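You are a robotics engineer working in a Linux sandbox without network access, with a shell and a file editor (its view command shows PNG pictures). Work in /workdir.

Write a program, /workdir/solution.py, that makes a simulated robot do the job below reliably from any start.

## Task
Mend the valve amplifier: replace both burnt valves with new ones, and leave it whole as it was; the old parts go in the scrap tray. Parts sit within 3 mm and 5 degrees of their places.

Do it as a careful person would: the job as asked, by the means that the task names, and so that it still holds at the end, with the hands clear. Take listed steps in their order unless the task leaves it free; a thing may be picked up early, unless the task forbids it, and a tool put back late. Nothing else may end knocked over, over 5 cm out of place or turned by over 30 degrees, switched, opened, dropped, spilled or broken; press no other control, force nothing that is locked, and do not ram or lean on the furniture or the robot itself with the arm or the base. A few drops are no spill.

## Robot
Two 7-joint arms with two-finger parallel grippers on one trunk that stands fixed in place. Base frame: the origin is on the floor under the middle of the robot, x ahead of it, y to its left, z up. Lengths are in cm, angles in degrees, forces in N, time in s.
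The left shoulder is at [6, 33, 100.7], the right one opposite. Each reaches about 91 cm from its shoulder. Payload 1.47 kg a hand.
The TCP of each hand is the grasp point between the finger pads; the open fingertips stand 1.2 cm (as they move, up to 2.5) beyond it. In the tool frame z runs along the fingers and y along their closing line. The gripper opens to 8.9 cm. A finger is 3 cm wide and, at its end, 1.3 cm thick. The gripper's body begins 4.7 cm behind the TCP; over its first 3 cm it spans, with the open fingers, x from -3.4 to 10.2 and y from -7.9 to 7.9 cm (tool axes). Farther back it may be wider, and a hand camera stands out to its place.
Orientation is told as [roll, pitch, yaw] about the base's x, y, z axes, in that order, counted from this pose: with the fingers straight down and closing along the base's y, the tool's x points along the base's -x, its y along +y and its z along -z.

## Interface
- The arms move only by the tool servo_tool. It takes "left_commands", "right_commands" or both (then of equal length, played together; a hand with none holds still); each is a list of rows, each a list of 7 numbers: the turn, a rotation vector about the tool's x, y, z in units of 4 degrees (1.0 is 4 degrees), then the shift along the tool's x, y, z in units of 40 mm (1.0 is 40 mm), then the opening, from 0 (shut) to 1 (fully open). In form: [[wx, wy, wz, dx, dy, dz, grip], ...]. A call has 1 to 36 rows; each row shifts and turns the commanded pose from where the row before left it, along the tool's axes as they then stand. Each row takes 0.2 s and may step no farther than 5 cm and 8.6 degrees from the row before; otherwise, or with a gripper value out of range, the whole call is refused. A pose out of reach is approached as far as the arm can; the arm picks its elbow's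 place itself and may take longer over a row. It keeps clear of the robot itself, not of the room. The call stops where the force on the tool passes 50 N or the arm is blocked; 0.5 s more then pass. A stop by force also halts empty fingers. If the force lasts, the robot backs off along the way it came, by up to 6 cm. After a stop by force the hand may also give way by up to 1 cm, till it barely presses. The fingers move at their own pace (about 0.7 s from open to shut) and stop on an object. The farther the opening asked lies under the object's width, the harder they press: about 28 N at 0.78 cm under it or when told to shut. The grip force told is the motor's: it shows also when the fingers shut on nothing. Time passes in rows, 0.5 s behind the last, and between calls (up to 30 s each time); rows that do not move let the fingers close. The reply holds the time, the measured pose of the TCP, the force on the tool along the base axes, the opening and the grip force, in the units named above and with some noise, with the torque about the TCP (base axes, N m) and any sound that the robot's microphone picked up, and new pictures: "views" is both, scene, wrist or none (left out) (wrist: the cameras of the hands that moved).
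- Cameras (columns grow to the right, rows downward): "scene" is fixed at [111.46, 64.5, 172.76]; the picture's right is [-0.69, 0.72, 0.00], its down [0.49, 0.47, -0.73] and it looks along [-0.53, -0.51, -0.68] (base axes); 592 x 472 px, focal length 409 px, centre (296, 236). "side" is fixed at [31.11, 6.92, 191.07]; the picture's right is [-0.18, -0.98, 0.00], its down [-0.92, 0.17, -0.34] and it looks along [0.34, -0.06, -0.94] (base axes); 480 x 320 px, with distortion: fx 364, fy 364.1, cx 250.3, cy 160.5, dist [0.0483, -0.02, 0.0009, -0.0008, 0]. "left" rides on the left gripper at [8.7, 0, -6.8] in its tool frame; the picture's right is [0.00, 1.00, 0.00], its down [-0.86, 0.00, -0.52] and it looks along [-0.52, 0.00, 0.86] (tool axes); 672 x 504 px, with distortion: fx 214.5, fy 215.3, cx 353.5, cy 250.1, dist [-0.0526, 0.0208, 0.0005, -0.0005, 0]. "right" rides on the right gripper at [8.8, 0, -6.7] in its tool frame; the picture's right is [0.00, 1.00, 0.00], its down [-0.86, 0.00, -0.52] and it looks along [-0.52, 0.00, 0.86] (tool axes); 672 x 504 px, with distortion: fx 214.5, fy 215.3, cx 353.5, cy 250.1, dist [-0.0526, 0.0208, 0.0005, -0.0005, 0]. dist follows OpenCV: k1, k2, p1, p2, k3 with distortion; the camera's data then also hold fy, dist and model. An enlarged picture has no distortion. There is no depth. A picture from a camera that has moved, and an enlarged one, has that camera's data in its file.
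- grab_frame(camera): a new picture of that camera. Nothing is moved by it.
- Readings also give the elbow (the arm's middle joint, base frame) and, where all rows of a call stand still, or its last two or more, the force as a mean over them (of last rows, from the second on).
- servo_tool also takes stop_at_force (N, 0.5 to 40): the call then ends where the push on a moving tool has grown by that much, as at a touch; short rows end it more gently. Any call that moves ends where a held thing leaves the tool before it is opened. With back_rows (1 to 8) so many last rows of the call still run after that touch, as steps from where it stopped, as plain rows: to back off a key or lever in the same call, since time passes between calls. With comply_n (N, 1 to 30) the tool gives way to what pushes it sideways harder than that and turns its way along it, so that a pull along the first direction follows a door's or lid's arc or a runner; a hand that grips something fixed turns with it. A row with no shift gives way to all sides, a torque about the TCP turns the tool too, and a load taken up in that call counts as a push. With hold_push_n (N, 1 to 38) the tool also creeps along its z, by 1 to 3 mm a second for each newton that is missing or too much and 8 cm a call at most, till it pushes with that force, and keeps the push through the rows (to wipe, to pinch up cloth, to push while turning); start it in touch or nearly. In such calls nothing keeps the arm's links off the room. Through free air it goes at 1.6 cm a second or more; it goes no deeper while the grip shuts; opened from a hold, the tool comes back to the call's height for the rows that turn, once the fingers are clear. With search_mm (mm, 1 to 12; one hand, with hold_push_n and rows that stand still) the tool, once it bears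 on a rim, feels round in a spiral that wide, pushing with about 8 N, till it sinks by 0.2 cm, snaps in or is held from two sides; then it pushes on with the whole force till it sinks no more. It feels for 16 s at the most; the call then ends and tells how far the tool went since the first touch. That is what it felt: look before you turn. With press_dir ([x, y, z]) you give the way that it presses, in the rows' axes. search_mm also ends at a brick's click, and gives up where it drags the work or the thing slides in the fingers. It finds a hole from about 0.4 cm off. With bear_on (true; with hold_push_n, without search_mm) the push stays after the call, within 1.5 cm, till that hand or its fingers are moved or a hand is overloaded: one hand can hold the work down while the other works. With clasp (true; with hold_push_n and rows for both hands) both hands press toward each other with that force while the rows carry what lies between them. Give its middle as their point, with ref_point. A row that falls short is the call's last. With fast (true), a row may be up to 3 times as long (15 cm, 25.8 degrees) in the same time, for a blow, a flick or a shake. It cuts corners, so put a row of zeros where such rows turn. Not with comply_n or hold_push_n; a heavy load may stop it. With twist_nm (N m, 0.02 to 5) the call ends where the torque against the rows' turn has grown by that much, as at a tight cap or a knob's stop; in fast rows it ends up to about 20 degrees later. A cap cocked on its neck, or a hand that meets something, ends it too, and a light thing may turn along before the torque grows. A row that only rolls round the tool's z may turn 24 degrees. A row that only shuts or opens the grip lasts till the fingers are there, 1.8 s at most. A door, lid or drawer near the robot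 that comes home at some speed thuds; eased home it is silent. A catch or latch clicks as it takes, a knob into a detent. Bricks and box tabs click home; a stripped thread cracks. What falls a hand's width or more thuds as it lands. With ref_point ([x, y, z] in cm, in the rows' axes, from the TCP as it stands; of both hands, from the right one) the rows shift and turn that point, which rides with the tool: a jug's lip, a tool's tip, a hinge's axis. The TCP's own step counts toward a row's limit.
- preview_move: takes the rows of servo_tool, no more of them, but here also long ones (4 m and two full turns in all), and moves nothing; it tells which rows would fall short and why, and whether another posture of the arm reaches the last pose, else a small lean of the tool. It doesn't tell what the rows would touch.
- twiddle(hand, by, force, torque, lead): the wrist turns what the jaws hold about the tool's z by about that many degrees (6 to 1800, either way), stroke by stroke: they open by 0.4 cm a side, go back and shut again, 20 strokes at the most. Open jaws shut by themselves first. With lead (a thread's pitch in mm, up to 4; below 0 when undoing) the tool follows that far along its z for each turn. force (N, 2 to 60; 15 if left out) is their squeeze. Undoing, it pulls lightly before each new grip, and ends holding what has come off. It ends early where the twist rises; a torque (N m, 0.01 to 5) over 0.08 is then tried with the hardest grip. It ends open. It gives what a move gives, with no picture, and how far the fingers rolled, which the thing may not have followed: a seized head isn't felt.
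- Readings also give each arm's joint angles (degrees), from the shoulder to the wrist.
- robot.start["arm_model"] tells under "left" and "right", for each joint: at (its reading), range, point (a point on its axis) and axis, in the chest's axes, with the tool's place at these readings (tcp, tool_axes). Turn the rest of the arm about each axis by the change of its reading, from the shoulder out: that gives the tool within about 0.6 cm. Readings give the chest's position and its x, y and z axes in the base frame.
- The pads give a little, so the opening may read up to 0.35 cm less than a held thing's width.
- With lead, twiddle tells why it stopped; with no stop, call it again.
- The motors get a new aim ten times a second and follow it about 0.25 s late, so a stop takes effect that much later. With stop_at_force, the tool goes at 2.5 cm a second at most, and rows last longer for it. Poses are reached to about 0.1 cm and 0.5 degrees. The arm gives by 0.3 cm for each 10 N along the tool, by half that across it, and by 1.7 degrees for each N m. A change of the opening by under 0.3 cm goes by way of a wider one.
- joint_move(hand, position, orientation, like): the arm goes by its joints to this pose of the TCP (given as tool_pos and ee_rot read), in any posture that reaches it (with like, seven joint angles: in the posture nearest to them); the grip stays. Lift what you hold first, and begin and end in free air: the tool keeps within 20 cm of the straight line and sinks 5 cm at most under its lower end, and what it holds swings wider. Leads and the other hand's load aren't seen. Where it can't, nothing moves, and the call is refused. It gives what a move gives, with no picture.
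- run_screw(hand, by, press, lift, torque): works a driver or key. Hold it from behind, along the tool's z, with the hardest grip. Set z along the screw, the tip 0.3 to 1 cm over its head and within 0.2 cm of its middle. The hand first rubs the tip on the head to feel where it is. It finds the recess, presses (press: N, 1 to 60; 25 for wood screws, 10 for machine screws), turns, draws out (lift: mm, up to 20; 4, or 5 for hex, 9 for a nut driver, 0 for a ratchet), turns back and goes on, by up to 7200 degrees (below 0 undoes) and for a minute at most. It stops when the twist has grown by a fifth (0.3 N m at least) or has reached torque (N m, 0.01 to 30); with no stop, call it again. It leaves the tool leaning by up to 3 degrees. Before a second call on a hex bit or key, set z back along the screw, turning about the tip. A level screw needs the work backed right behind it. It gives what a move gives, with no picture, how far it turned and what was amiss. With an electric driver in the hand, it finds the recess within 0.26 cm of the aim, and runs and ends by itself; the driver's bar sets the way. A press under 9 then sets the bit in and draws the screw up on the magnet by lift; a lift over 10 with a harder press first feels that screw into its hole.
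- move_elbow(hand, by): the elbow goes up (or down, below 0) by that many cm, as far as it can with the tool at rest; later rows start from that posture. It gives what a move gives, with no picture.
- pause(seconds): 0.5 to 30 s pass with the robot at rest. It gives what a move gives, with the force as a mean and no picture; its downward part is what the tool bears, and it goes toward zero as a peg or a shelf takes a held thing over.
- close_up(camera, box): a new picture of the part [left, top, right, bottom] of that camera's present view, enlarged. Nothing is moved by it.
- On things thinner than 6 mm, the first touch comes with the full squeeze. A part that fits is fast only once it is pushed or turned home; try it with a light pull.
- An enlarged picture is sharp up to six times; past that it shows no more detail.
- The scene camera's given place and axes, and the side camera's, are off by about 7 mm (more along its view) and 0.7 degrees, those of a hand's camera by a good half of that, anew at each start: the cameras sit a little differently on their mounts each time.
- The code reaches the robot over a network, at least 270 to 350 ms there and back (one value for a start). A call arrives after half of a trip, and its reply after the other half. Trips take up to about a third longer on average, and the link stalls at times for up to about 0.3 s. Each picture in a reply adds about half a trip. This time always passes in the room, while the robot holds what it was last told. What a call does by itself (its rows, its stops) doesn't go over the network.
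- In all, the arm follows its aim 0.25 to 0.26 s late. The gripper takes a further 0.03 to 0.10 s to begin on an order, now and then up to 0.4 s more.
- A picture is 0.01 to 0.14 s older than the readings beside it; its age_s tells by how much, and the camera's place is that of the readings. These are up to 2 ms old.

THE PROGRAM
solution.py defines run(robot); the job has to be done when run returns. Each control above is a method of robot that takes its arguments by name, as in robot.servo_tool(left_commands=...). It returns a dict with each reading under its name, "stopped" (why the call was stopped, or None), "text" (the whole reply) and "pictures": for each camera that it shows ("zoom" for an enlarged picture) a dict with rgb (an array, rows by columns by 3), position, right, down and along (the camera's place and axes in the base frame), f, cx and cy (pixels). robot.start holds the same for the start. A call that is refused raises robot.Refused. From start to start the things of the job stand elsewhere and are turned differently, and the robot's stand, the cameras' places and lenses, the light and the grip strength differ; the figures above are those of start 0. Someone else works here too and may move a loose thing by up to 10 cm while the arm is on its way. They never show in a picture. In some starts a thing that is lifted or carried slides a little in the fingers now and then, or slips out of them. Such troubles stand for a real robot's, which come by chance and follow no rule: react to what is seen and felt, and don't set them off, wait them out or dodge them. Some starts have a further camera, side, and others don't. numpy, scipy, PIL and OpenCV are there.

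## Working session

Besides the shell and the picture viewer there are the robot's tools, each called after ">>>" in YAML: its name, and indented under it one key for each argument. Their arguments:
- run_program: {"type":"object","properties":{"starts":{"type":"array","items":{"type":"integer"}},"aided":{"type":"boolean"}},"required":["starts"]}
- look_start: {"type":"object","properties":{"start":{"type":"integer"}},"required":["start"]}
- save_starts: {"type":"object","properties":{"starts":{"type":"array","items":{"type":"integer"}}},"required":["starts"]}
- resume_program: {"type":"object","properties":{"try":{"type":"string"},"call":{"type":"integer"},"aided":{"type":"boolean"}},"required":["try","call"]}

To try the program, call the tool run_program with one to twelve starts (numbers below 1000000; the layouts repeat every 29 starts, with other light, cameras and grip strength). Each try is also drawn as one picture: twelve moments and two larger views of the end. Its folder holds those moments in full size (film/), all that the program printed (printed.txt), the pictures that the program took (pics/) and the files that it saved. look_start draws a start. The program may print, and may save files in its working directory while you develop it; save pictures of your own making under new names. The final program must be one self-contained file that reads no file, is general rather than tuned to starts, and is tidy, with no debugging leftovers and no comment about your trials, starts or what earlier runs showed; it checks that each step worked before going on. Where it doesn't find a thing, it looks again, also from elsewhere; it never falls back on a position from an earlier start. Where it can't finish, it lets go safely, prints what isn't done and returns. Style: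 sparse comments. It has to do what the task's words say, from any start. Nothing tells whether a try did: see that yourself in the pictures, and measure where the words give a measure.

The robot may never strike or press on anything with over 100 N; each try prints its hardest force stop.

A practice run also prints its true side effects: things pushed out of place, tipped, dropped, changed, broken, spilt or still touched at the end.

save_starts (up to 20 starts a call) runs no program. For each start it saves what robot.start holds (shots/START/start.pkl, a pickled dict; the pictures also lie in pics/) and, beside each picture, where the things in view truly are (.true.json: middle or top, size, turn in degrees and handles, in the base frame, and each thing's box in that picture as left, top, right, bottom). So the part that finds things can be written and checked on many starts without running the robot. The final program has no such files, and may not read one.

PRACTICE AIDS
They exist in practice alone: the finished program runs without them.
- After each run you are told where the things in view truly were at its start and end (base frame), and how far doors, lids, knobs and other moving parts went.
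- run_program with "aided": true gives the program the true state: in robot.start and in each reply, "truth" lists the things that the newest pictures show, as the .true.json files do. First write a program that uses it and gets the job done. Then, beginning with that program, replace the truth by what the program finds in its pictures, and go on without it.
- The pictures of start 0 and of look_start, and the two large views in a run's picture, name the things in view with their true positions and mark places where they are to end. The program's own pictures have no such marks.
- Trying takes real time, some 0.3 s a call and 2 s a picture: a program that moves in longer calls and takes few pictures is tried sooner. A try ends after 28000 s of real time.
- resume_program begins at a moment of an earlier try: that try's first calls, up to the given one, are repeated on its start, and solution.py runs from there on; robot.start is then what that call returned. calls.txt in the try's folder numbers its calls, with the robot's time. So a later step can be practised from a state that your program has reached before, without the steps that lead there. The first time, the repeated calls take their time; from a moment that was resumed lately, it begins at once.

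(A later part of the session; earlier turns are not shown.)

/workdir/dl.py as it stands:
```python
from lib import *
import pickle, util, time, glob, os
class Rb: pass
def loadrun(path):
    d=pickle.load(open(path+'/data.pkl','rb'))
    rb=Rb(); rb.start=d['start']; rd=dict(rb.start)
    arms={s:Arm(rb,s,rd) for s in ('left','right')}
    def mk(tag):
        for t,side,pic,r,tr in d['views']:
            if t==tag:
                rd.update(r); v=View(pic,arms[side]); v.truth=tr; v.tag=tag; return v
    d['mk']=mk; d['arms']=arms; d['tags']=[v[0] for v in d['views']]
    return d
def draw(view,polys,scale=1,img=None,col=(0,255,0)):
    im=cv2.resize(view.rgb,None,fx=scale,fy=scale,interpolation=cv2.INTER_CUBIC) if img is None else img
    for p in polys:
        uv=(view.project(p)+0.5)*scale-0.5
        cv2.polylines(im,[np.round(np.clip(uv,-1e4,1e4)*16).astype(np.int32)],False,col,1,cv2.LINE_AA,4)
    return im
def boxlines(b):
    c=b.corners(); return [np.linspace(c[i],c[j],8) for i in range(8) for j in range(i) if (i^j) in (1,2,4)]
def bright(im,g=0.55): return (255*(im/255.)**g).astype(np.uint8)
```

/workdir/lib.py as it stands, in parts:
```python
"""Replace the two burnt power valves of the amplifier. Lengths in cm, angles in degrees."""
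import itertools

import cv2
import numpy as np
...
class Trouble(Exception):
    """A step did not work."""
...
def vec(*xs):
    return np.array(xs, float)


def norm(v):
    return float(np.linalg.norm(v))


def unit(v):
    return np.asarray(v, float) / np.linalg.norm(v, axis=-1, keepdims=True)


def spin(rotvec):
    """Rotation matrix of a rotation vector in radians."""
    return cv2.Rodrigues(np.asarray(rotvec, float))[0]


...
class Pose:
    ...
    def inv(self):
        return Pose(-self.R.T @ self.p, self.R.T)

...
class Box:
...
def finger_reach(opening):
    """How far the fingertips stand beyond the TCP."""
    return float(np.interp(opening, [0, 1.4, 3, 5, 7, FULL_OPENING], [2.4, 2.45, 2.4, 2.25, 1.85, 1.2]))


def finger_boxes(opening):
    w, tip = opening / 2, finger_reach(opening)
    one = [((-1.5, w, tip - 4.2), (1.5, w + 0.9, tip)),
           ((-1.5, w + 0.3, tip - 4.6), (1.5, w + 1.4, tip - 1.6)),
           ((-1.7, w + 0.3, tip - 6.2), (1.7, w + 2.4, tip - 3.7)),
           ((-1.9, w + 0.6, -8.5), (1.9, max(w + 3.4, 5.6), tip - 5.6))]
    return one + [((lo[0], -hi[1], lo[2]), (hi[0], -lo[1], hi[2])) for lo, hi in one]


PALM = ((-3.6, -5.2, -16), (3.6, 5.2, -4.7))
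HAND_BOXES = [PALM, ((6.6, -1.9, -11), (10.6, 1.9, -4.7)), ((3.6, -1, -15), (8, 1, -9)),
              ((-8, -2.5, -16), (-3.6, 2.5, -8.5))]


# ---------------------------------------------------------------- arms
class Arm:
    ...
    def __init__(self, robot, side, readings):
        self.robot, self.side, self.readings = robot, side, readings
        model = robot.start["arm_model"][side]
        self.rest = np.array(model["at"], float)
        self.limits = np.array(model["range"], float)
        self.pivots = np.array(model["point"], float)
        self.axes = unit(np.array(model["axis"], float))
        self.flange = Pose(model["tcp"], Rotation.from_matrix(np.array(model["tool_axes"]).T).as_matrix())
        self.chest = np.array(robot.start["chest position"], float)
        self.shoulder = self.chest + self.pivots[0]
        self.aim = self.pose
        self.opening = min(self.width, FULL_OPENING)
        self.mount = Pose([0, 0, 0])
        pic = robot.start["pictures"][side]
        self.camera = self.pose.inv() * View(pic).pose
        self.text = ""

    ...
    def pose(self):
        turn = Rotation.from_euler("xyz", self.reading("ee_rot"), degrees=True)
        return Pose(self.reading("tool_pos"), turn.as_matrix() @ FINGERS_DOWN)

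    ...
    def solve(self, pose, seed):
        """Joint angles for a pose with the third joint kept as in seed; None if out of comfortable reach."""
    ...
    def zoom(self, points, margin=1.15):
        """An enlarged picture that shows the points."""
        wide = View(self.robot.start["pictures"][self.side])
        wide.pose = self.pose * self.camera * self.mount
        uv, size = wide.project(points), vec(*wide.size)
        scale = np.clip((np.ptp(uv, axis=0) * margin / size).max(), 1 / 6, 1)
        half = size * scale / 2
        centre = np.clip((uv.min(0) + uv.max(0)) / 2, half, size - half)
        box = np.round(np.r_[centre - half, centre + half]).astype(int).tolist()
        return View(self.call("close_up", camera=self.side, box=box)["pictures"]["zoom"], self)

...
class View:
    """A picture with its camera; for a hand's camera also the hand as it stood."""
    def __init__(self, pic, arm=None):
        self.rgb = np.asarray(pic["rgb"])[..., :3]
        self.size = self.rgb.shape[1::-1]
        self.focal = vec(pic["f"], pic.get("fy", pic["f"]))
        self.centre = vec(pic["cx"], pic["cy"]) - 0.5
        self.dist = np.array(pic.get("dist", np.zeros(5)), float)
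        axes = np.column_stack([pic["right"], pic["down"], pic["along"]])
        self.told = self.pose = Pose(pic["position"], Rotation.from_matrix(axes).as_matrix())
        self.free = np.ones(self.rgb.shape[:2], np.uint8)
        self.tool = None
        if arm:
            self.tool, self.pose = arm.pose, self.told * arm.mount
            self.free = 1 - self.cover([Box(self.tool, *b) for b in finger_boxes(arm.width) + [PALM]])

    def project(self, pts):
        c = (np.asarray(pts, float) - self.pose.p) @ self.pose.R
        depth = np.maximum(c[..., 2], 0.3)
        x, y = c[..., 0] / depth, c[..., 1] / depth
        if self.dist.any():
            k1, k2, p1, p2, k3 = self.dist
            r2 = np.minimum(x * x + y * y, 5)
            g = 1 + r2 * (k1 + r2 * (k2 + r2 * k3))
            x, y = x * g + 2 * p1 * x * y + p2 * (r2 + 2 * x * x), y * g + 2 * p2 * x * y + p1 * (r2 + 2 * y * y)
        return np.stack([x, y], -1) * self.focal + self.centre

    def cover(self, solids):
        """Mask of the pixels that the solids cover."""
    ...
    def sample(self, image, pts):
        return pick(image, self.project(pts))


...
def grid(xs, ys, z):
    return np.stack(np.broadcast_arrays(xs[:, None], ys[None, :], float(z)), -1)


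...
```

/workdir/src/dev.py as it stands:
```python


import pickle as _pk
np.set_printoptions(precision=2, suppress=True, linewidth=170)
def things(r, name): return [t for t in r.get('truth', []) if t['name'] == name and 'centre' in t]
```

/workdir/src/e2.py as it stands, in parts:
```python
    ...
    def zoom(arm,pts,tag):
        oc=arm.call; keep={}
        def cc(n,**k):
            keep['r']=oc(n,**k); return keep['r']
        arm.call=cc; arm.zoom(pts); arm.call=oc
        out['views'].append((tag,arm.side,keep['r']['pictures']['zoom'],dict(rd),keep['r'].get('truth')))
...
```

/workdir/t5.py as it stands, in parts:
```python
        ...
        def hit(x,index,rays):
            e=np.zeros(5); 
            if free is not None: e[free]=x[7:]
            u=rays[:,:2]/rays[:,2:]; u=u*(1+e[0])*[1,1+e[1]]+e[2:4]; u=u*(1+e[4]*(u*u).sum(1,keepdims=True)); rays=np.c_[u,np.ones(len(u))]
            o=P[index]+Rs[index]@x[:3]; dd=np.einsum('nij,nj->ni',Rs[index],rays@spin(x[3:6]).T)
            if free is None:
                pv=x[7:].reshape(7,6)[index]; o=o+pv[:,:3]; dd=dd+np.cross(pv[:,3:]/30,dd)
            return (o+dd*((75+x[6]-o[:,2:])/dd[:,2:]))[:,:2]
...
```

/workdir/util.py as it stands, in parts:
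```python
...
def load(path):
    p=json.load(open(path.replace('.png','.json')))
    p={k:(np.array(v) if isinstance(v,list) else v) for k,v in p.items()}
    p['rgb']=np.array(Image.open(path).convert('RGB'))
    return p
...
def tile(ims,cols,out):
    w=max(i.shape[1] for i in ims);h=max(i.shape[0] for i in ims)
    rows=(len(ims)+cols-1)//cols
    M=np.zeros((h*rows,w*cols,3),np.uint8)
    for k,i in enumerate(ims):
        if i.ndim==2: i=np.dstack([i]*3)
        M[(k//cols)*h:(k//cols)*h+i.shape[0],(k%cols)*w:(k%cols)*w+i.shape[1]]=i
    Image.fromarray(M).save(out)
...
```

View /workdir/v/m1.png

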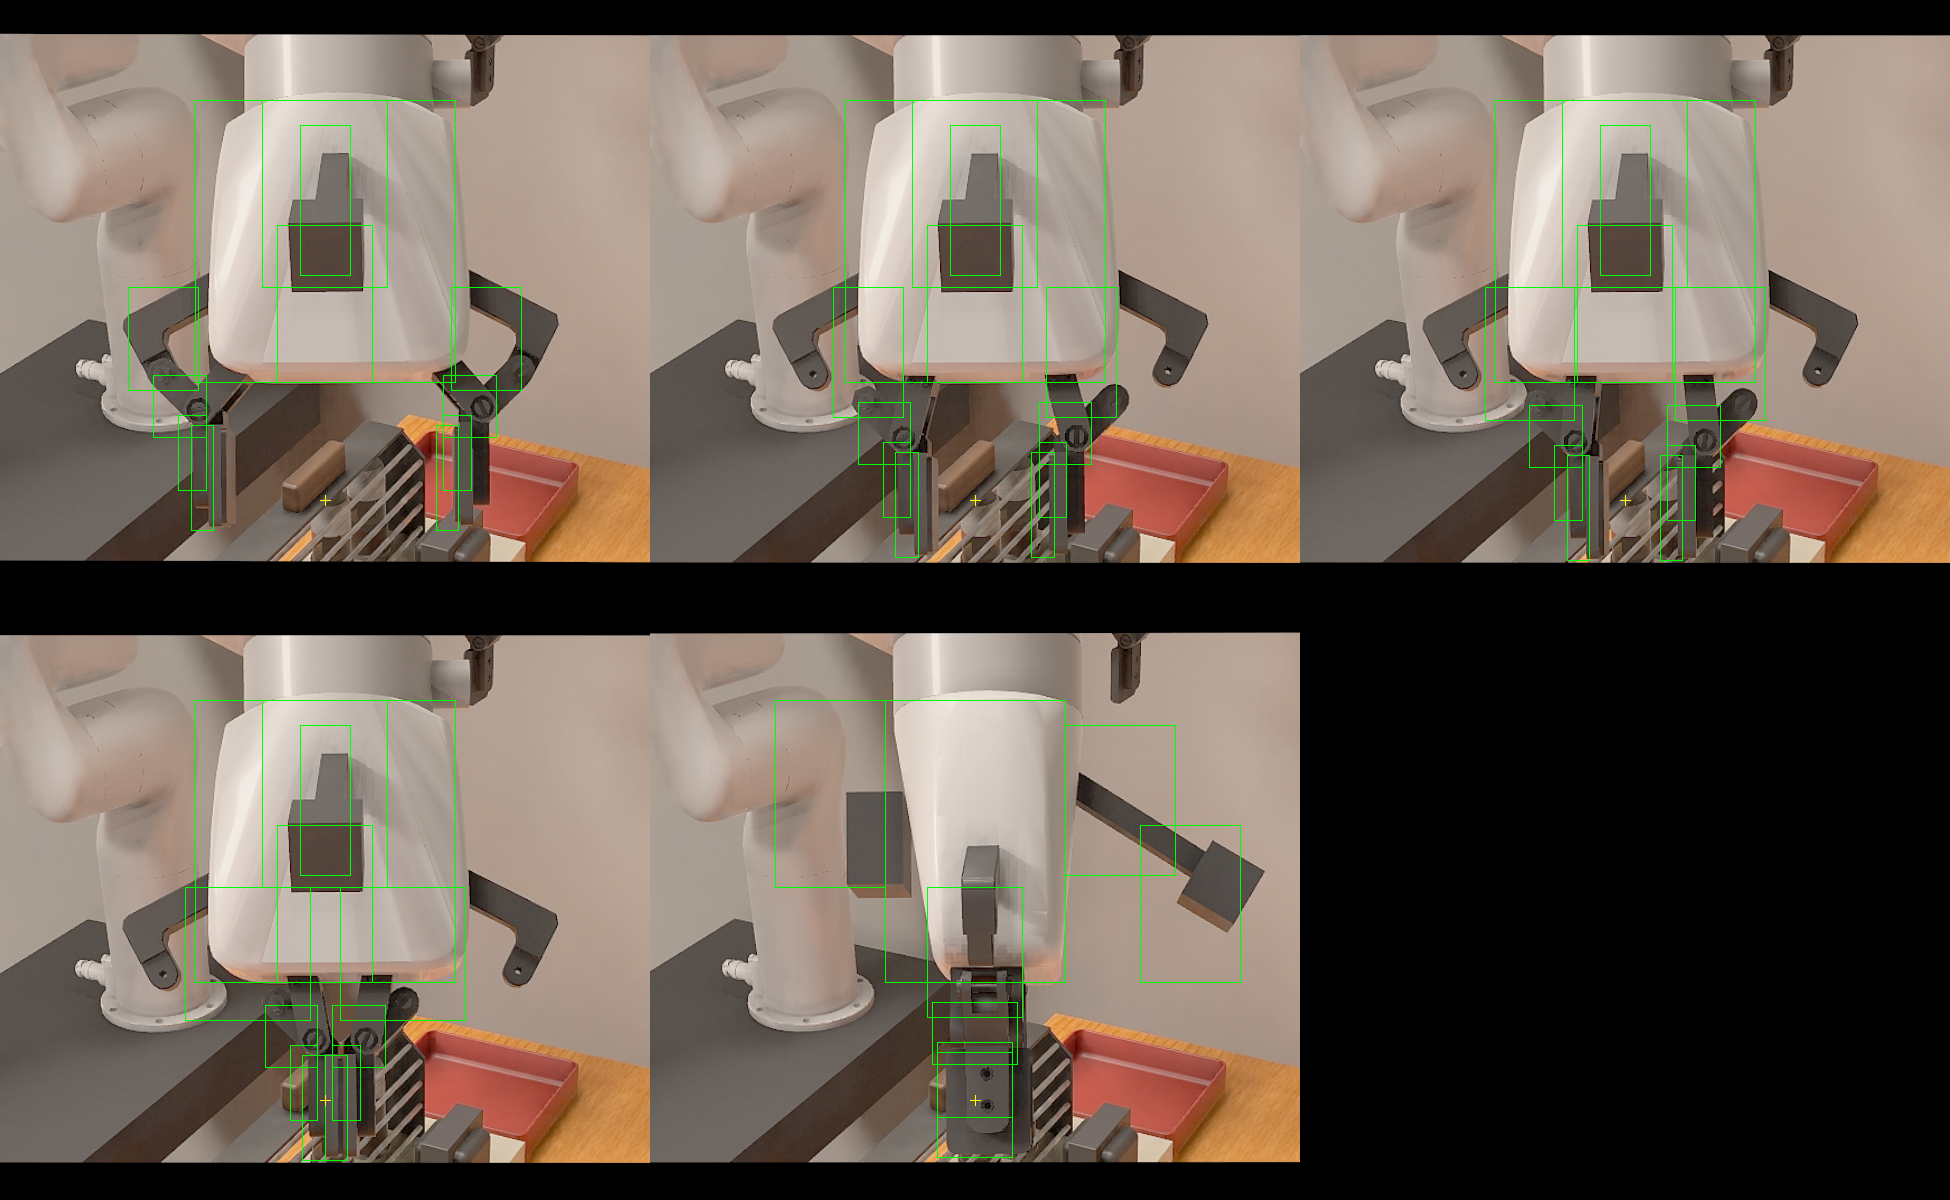

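```bash
cd /workdir && cat > t9.py <<'E'
from dl import *
d=loadrun('runs/012_start7')
ims=[bright(d['mk'](t).rgb,0.7) for t in ['C0','C1','C2','C4','K1z','K3z','K4z','A1z','A3z']]
util.tile(ims,3,'v/m1.png')
E
python3 t9.py
```

```text
(no output)
```

View /workdir/v/m1.png

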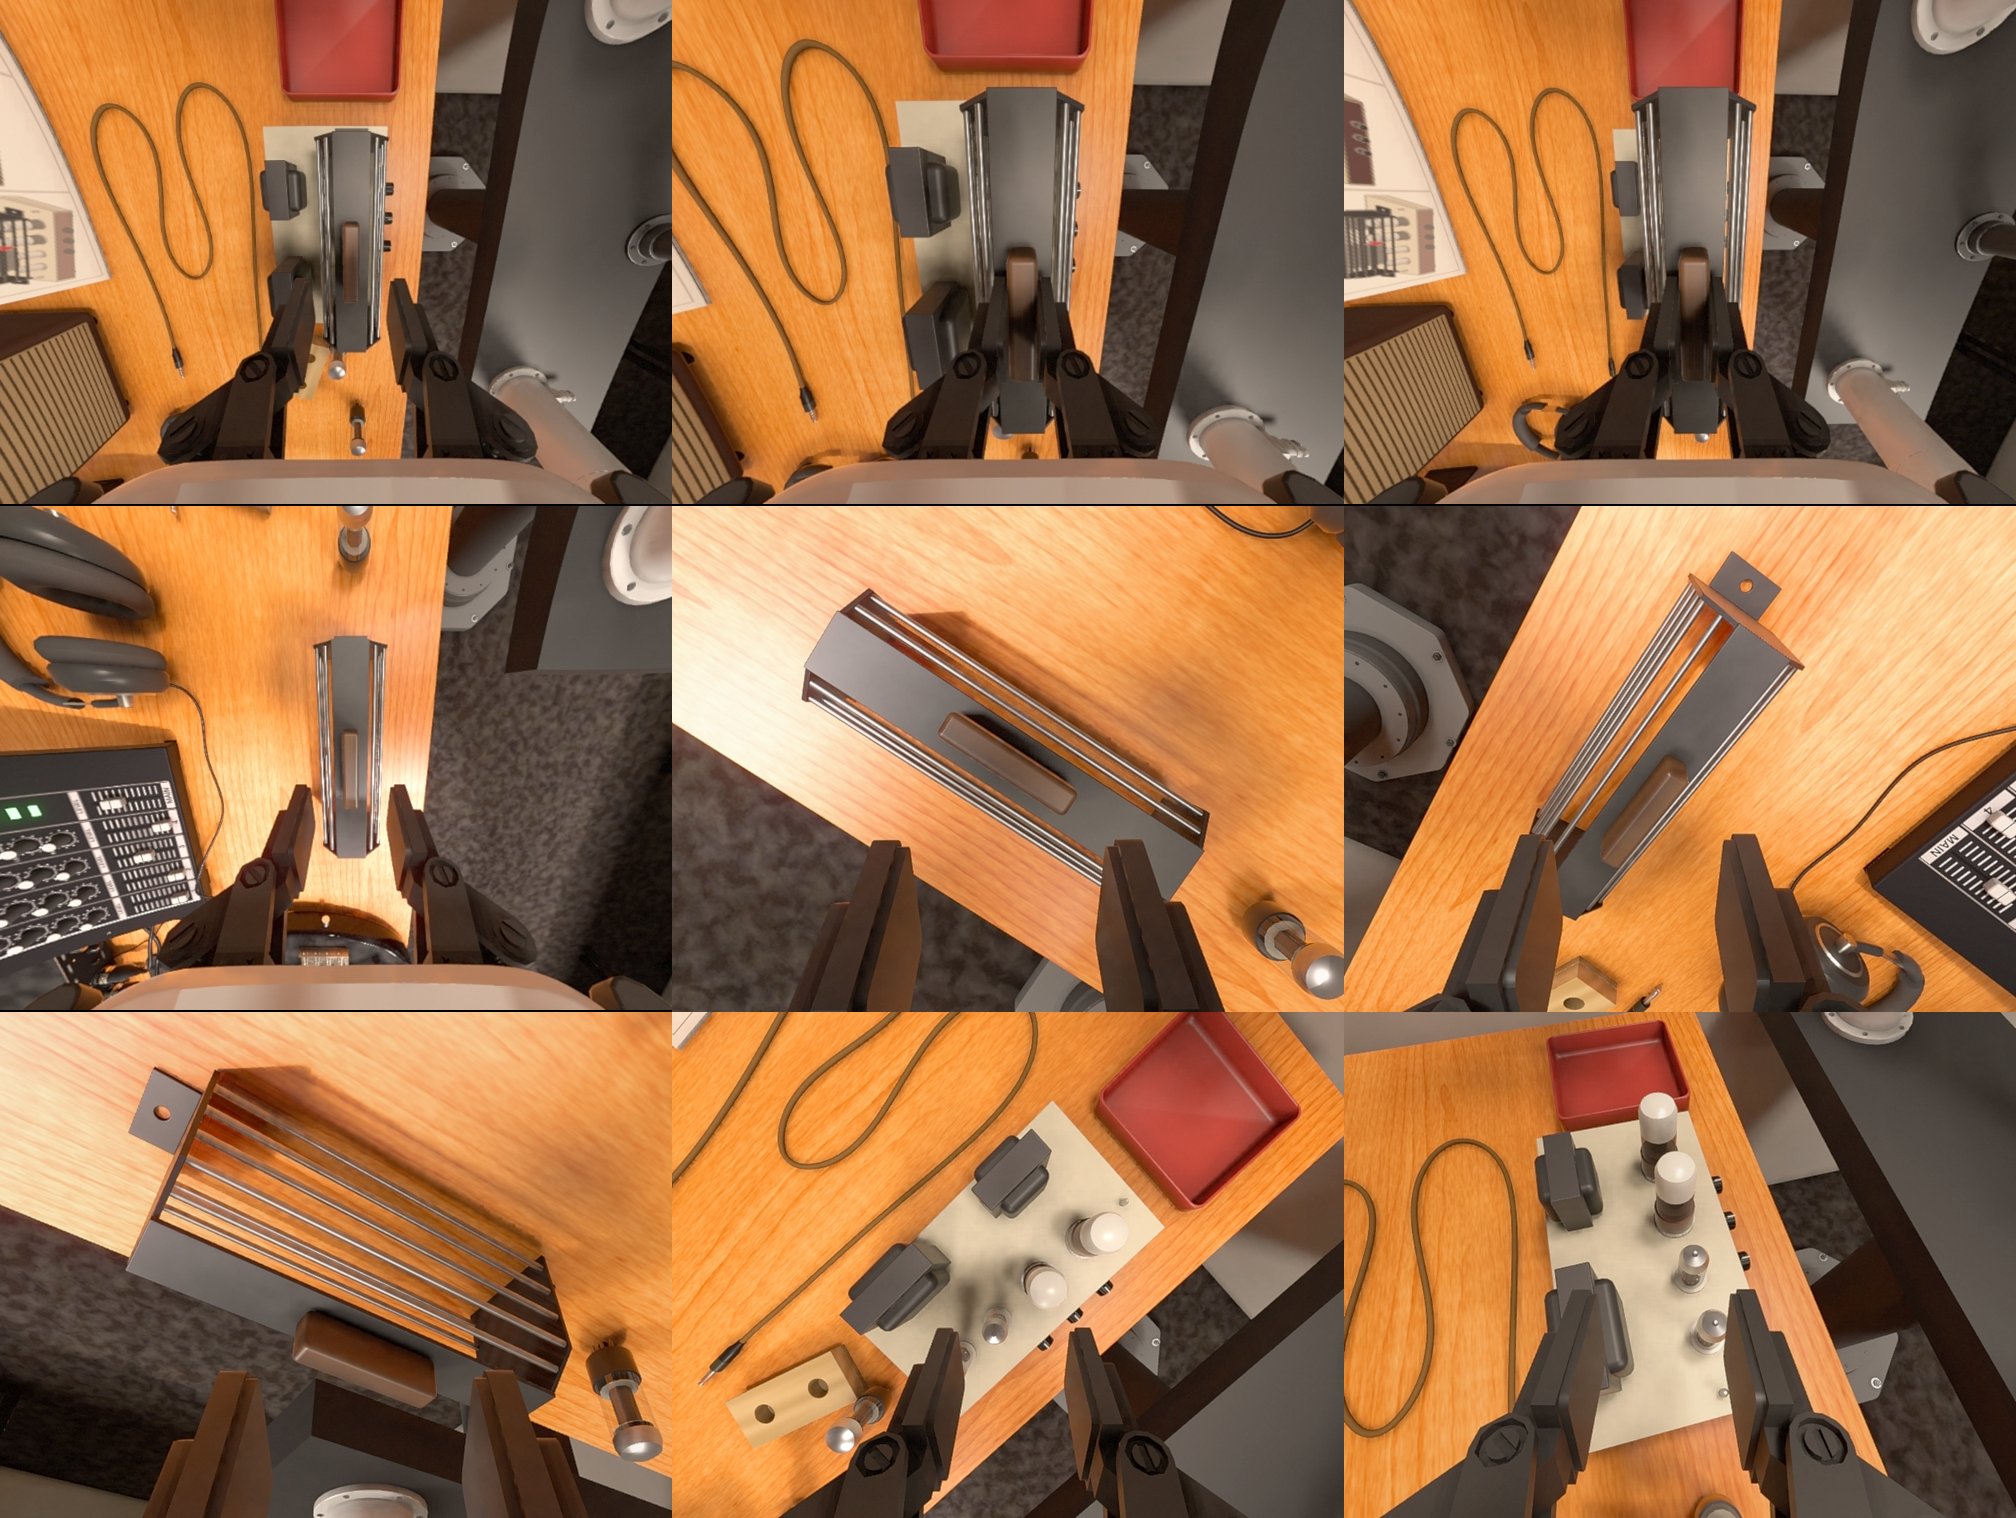

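```bash
cd /workdir && python3 - <<'E'
import re
s=open('src/a_geom.py').read()
i=s.index('def finger_boxes')
s=s[:i]+'''def finger_boxes(opening):
    w, tip = opening / 2, finger_reach(opening)
    one = [((-1.5, w, tip - 4.2), (1.5, w + 0.65, tip)),
           ((-0.9, w, tip - 4.6), (0.9, w + 1.35, tip - 0.8)),
           ((-1.4, w, tip - 5.6), (1.4, w + 2.3, tip - 3.9)),
           ((-1.4, min(w + 0.3, 1.6), -5), (1.4, w + 3.5, tip - 5.2))]
    return one + [((lo[0], -hi[1], lo[2]), (hi[0], -lo[1], hi[2])) for lo, hi in one]


PALM = ((-3.4, -5.2, -17), (3.6, 5.2, -4.7))
KNUCKLES = ((-0.9, -8.8, -9.3), (0.9, 8.8, -4.4))
FITTINGS = [((7.6, -1.5, -10.3), (11.2, 1.5, -6.5)), ((3.6, -0.7, -13), (8.5, 0.7, -9)),
            ((-5.7, -2.5, -12.3), (-3, 2.5, -8.1))]
'''
open('src/a_geom.py','w').write(s)
s=open('src/c_view.py').read()
s=s.replace("self.told = self.pose = Pose","self.pose = Pose")
s=s.replace("""            self.tool, self.pose = arm.pose, self.told * arm.mount
            self.free = 1 - self.cover([Box(self.tool, *b) for b in finger_boxes(arm.width) + [PALM]])""",
"""            self.tool, self.pose = arm.pose, arm.pose * arm.camera
            hand = self.cover([Box(self.tool, *b) for b in finger_boxes(arm.width) + [PALM, KNUCKLES]])
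            self.free = 1 - cv2.dilate(hand, np.ones((2 * int(self.focal[0] / 70) + 1,) * 2))""")
open('src/c_view.py','w').write(s)
s=open('src/b_arm.py').read()
s=s.replace("        self.mount = Pose([0, 0, 0])\n","").replace("self.pose * self.camera * self.mount","self.pose * self.camera")
open('src/b_arm.py','w').write(s)
E
cat > src/d_cal.py <<'E'


def grain(view, pts):
    """The wood grain at points of the desk, and where it is seen well."""
    sat, hue = view.tints
    wood = ((sat > 0.45) & (hue > 0.22) & (hue < 0.52)).astype(np.uint8) * view.free
    level = np.log(view.sample(view.rgb.astype(np.float32).sum(-1), pts) + 10)
    fine = cv2.GaussianBlur(level, (0, 0), 0.8) - cv2.GaussianBlur(level, (0, 0), 3)
    ray = pts - view.pose.p
    steep = np.linalg.norm(ray, axis=-1) < 1.6 * np.abs(ray[..., 2])
    good = cv2.erode(((view.sample(wood, pts) > 0) & (np.abs(fine) < 0.08) & steep).astype(np.uint8), np.ones((9, 9)))
    return fine * good, good


def patch_shift(patch, area):
    """Where a patch lies in an area, from its middle, with a weight matrix; None if that is unclear."""
    fit = cv2.matchTemplate(area, patch, cv2.TM_CCOEFF_NORMED)
    i, j = np.unravel_index(fit.argmax(), fit.shape)
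    if fit[i, j] < 0.6 or min(i, j) == 0 or max(i, j) == len(fit) - 1:
        return None
    f = fit[i - 1:i + 2, j - 1:j + 2].astype(float)
    slope = vec(f[2, 1] - f[0, 1], f[1, 2] - f[1, 0]) / 2
    twist = (f[2, 0] + f[0, 2] - f[2, 2] - f[0, 0]) / 4
    bend = np.array([[2 * f[1, 1] - f[2, 1] - f[0, 1], twist], [twist, 2 * f[1, 1] - f[1, 2] - f[1, 0]]])
    if np.linalg.eigvalsh(bend)[0] < 0.01:
        return None
    return vec(i, j) - len(fit) // 2 + np.linalg.solve(bend, slope), np.linalg.cholesky(bend).T


def calibrate(arm, views, centre):
    """Correct the camera's mounting till the desk's grain agrees in all views; gives the desk's height."""
    cell, half, height = 0.125, 16, centre[2]
    xs, ys = centre[0] + np.arange(-18, 30, cell), centre[1] + np.arange(-40, 76, cell)
    for reach in (15, 4):
        maps, m, matches = [grain(v, grid(xs, ys, height)) for v in views], half + reach, []
        for (a, (fine_a, good_a)), (b, (fine_b, good_b)) in itertools.combinations(enumerate(maps), 2):
            both = cv2.blur((good_a * good_b).astype(np.float32), (2 * half + 1,) * 2)
            for i, j in itertools.product(range(m, len(xs) - m, 24), range(m, len(ys) - m, 24)):
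                found = both[i, j] > 0.8 and patch_shift(fine_a[i - half:i + half + 1, j - half:j + half + 1],
                                                         fine_b[i - m:i + m + 1, j - m:j + m + 1])
                if found:
                    p = vec(xs[i], ys[j], height)
                    rays = [views[a].pose.inv()(p), views[b].pose.inv()(p + cell * vec(*found[0], 0))]
                    matches.append(((a, b), rays, found[1]))
        if len(matches) < 60:
            raise Trouble("too little of the desk is in view to check the camera")
        pairs, rays, weights = map(np.array, zip(*matches))
        eyes, turns = np.array([v.pose.p for v in views])[pairs], np.array([v.pose.R for v in views])[pairs]

        def mismatch(x):
            eye, way = eyes + turns @ x[:3], np.einsum("nkij,nkj->nki", turns, rays @ spin(x[3:6] / 40).T)
            hit = eye + way * (height + x[6] - eye[..., 2:]) / way[..., 2:]
            return np.r_[np.einsum("nij,nj->ni", weights, (hit[:, 0] - hit[:, 1])[:, :2]).ravel() / 0.02, x / 0.4]

        x = np.zeros(7)
        for scale in (8, 1):
            x = least_squares(mismatch, x, loss="cauchy", f_scale=scale).x
        arm.camera, height = arm.camera * Pose(x[:3], spin(x[3:6] / 40)), height + x[6]
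        for view in views:
            view.pose = view.tool * arm.camera
    return height
E
python3 - <<'E'
s=open('/workdir/src/c_view.py').read()
s=s.replace("    def project(self, pts):",'''    @cached_property
    def tints(self):
        """Saturation toward red, and hue from red (0) to yellow (1)."""
        r, g, b = np.moveaxis(cv2.GaussianBlur(self.rgb.astype(np.float32), (0, 0), 0.7), -1, 0)
        return (r - b) / (r + 8), (g - b) / (np.abs(r - b) + 8)

    def project(self, pts):''')
open('/workdir/src/c_view.py','w').write(s)
s=open('/workdir/src/a_geom.py').read()
s=s.replace("import itertools\n","import itertools\nfrom functools import cached_property\n")
open('/workdir/src/a_geom.py','w').write(s)
E
cat > mk.sh <<'E'
#!/bin/bash
cd /workdir
cat src/[a-k]_*.py src/dev.py > lib.py
[ -n "$1" ] && cat lib.py src/$1.py > solution.py
true
E
chmod +x mk.sh; ./mk.sh
cat >> dl.py <<'E'
def calibrated(path,tags):
    d=loadrun(path); L=d['arms']['left']
    f=path+'/cal.pkl'
    if os.path.exists(f): p,R,z=pickle.load(open(f,'rb')); L.camera=Pose(p,R)
    else:
        z=calibrate(L,[d['mk'](t) for t in tags if t in d['tags']],d['A']); pickle.dump((L.camera.p,L.camera.R,z),open(f,'wb'))
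    d['z']=z; return d
SV=['L1','L2','L2b','L3','L4','L4b','L5']
def rayof(v,uv):
    n=cv2.undistortPoints(np.array([[uv]],float),np.array([[v.focal[0],0,v.centre[0]],[0,v.focal[1],v.centre[1]],[0,0,1]]),v.dist).ravel()
    return unit(v.pose.R@np.r_[n,1])
def tri(*obs):
    M=np.zeros((3,3));b=np.zeros(3)
    for v,uv in obs:
        r=rayof(v,uv); Q=np.eye(3)-np.outer(r,r); M+=Q; b+=Q@v.pose.p
    p=np.linalg.solve(M,b); return p
def onz(v,uv,z):
    r=rayof(v,uv); return v.pose.p+r*(z-v.pose.p[2])/r[2]
E
cat > t10.py <<'E'
from dl import *
d=calibrated('runs/012_start7',SV); print(d['z'],d['arms']['left'].camera.p)
k1,k3,k4,a1,a3=[d['mk'](t) for t in ['K1z','K3z','K4z','A1z','A3z']]
C=vec(40.9,56.1,75); A=d['A']
print('roof+x',tri((k1,(165,105)),(k3,(446,151)),(k4,(153,206)))-C)
print('roof-x',tri((k1,(133,159)),(k3,(394,119)),(k4,(127,258)))-C)
print('sh+x',tri((k1,(197,84)),(k3,(460,160)))-C)
print('tab',tri((k3,(437,83)),(k4,(155,56)))-C,tri((k3,(388,46)),(k4,(129,118)))-C,'hole',tri((k3,(402,79)),(k4,(162,100)))-C)
print('bottom',onz(k4,(216,58),75)-C, 'other roof',onz(k1,(531,342),84.7)-C)
print('chassis',tri((a1,(381,89)),(a3,(192,126)))-A, onz(a1,(493,210),80.45)-A)
ims=[]
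for t,z in (('A1z',86.7),('A4z',86.7),('A3z',86.7),('A1z',85.6),('A4z',85.6),('A3z',80.45)):
    v=d['mk'](t); G=grid(np.arange(A[0]+9,A[0]-9,-.04),np.arange(A[1]+15,A[1]-15,-.04),z); im=bright(v.sample(v.rgb,G),0.7)
    for k in range(0,18,2): im[int((k+1)/.04),::6]=(0,255,0) if k!=8 else (255,0,255)
    for k in range(0,30,2): im[::6,int((k+1)/.04)]=(0,255,0) if k!=14 else (255,0,255)
    ims.append(im)
util.tile(ims,2,'v/m1.png')
E
python3 t10.py
```

```text
75.06315583337265 [ 8.23  0.12 -6.09]
roof+x [ 1.47 10.8   9.1 ]
roof-x [-1.62 10.71  9.26]
sh+x [ 3.27 10.77  7.09]
tab [ 1.92 13.15  0.21] [-2.   13.15  0.16] hole [-0.08 12.13  0.2 ]
bottom [ 3.28 10.7   0.  ] other roof [  1.64 -10.47   9.7 ]
chassis [  7.41 -13.51   5.47] [ -7.19 -13.84   5.45]
```

View /workdir/v/m1.png

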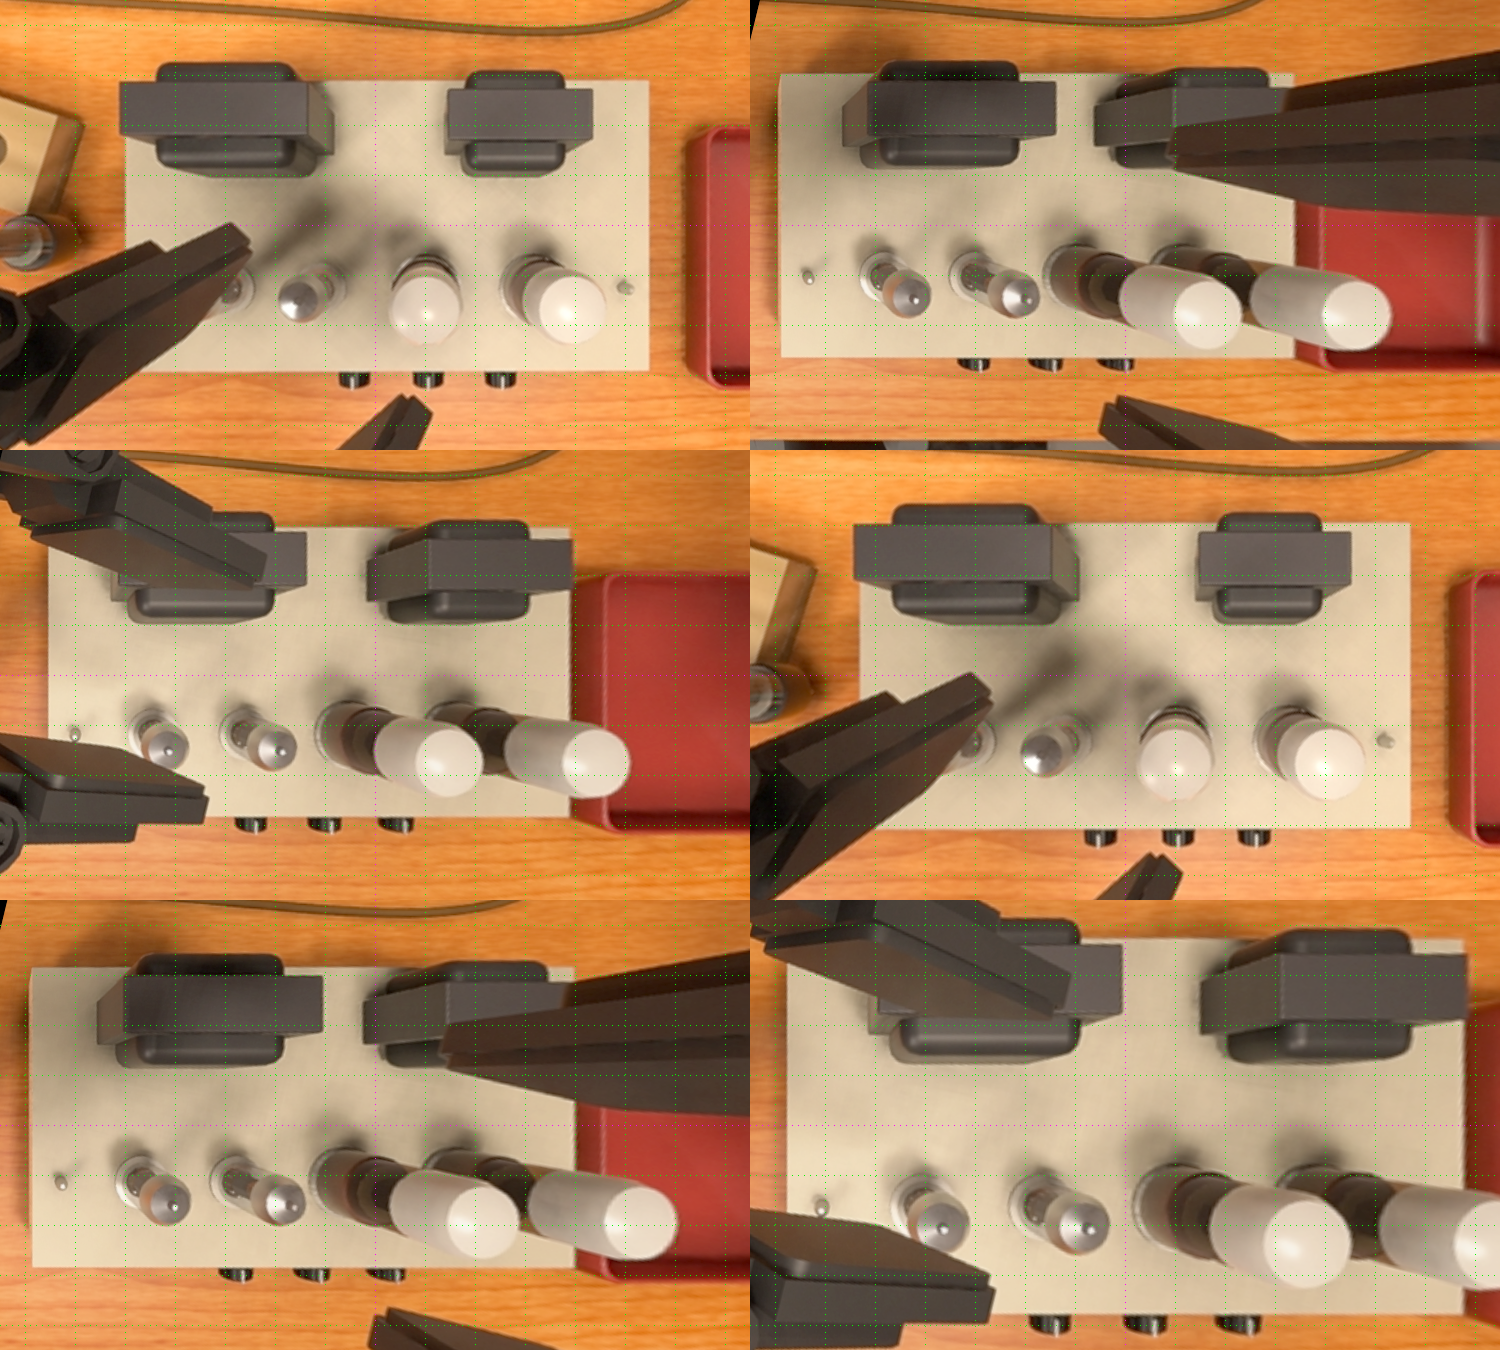

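```bash
cd /workdir && ls runs/008_start0/pics runs/009_start0/pics runs/006_start0/pics runs/005_start0/pics| grep zoom.png | tr '\n' ' '; python3 - <<'E'
import util,glob
from dl import bright
fs=sorted(glob.glob('runs/007_start0/pics/*zoom.png'))
print(fs)
util.tile([bright(util.load(f)['rgb'],0.7) for f in fs[:6]],3,'v/m1.png')
E
```

```text
021_zoom.png 025_zoom.png 046_zoom.png 047_zoom.png 024_zoom.png 029_zoom.png 050_zoom.png 051_zoom.png 149_zoom.png 156_zoom.png 178_zoom.png 194_zoom.png ['runs/007_start0/pics/073_zoom.png', 'runs/007_start0/pics/096_zoom.png', 'runs/007_start0/pics/100_zoom.png', 'runs/007_start0/pics/104_zoom.png', 'runs/007_start0/pics/108_zoom.png', 'runs/007_start0/pics/109_zoom.png', 'runs/007_start0/pics/136_zoom.png']
```

View /workdir/v/m1.png

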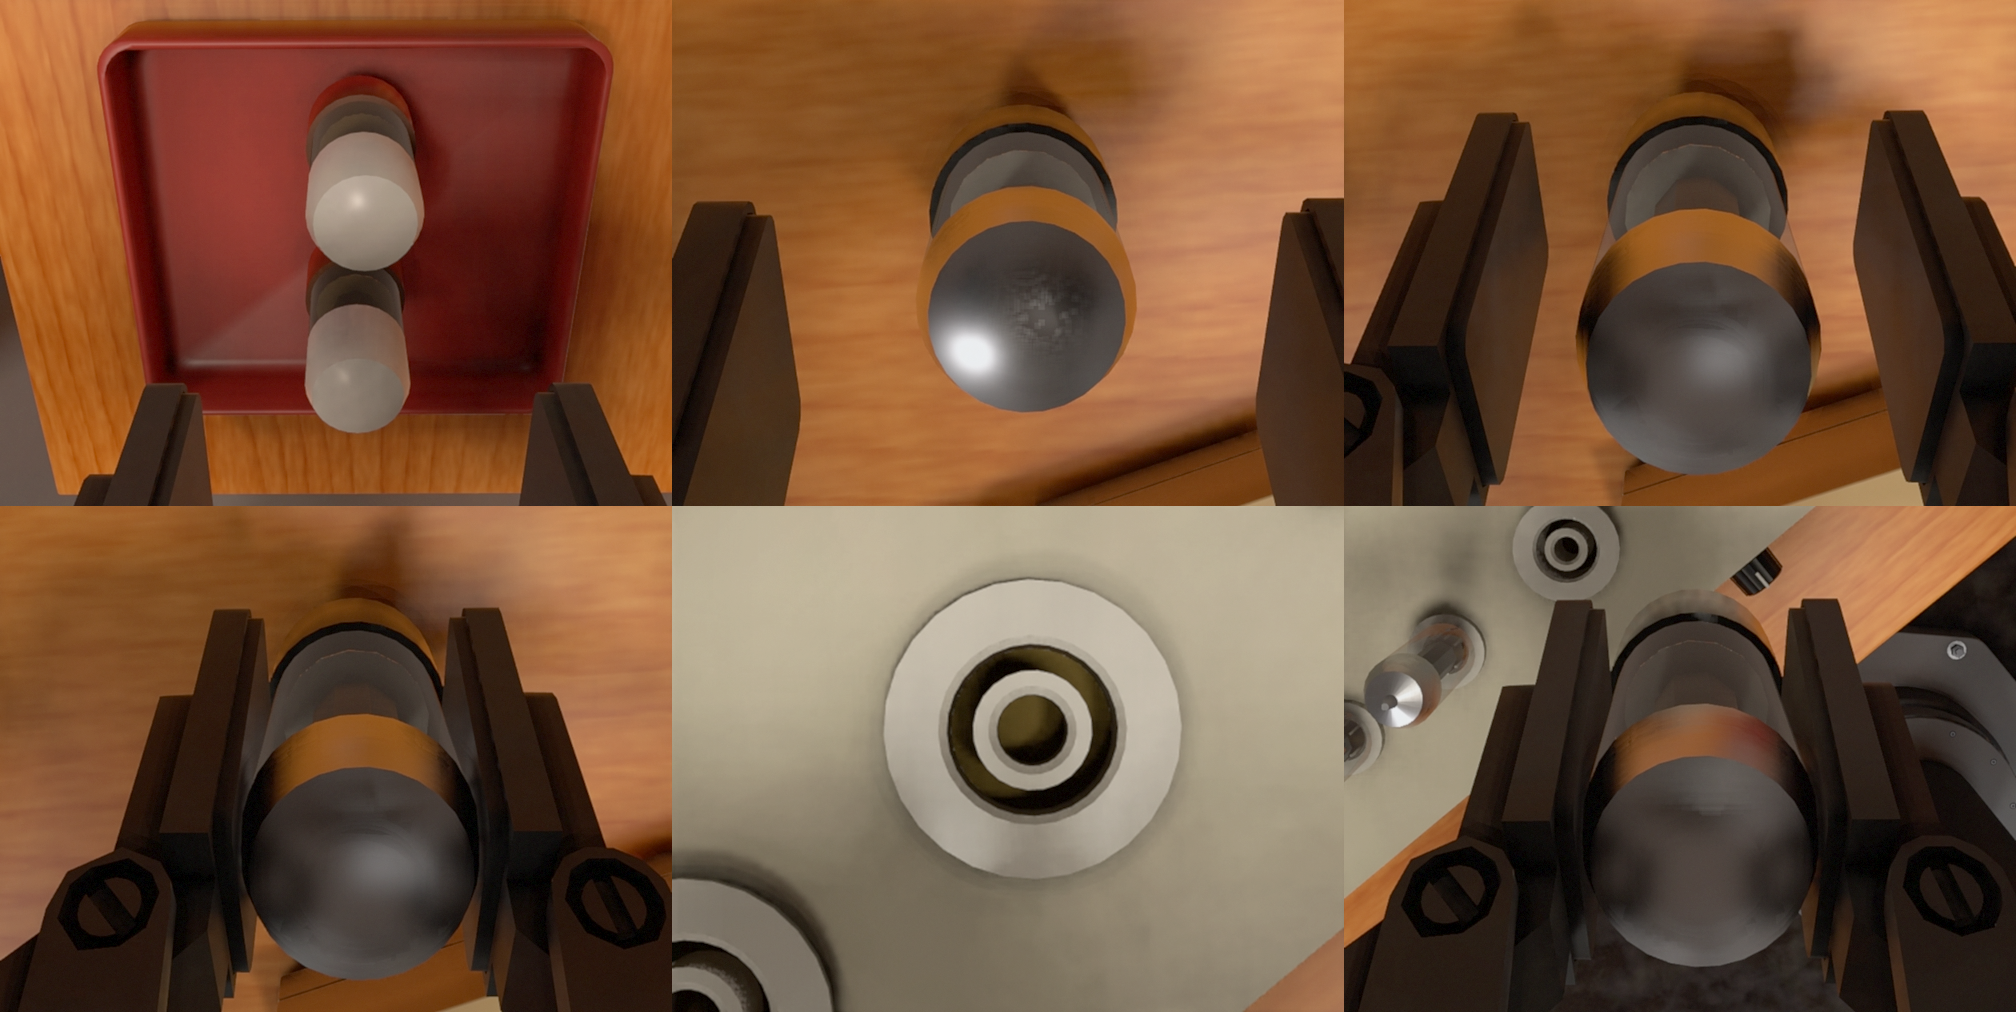

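```bash
cd /workdir && cat > t11.py <<'E'
from dl import *
M=Pose([-0.1,0.14,0.4],spin(np.radians([-0.14,-0.1,0.37])))
ims=[]
for f in sorted(glob.glob('runs/00[3-9]_start0/pics/*zoom.png')):
    v=View(util.load(f)); v.pose=v.pose*M
    c=vec(65,18,76.6); uv=v.project(c)
    if (uv>50).all() and (uv<vec(*v.size)-50).all() and v.pose.p[2]<130:
        print(f,v.pose.p,v.focal)
        G=grid(np.arange(62.0-3,71,0.02),np.arange(15,21,0.02),76.6)
        im=np.ascontiguousarray(bright(v.sample(v.rgb,G),0.6).transpose(1,0,2))
        for k in range(12): im[::5,k*50]=(0,255,0)
        for k in range(6): im[k*50,::5]=(0,255,0)
        ims.append(im)
util.tile(ims[:4],2,'v/m1.png')
E
python3 t11.py
```

```text
runs/003_start0/pics/006_zoom.png [ 27.99 -14.64 118.97] [938.2 938.2]
runs/004_start0/pics/006_zoom.png [ 41.86  24.84 106.22] [1567.5 1567.5]
```

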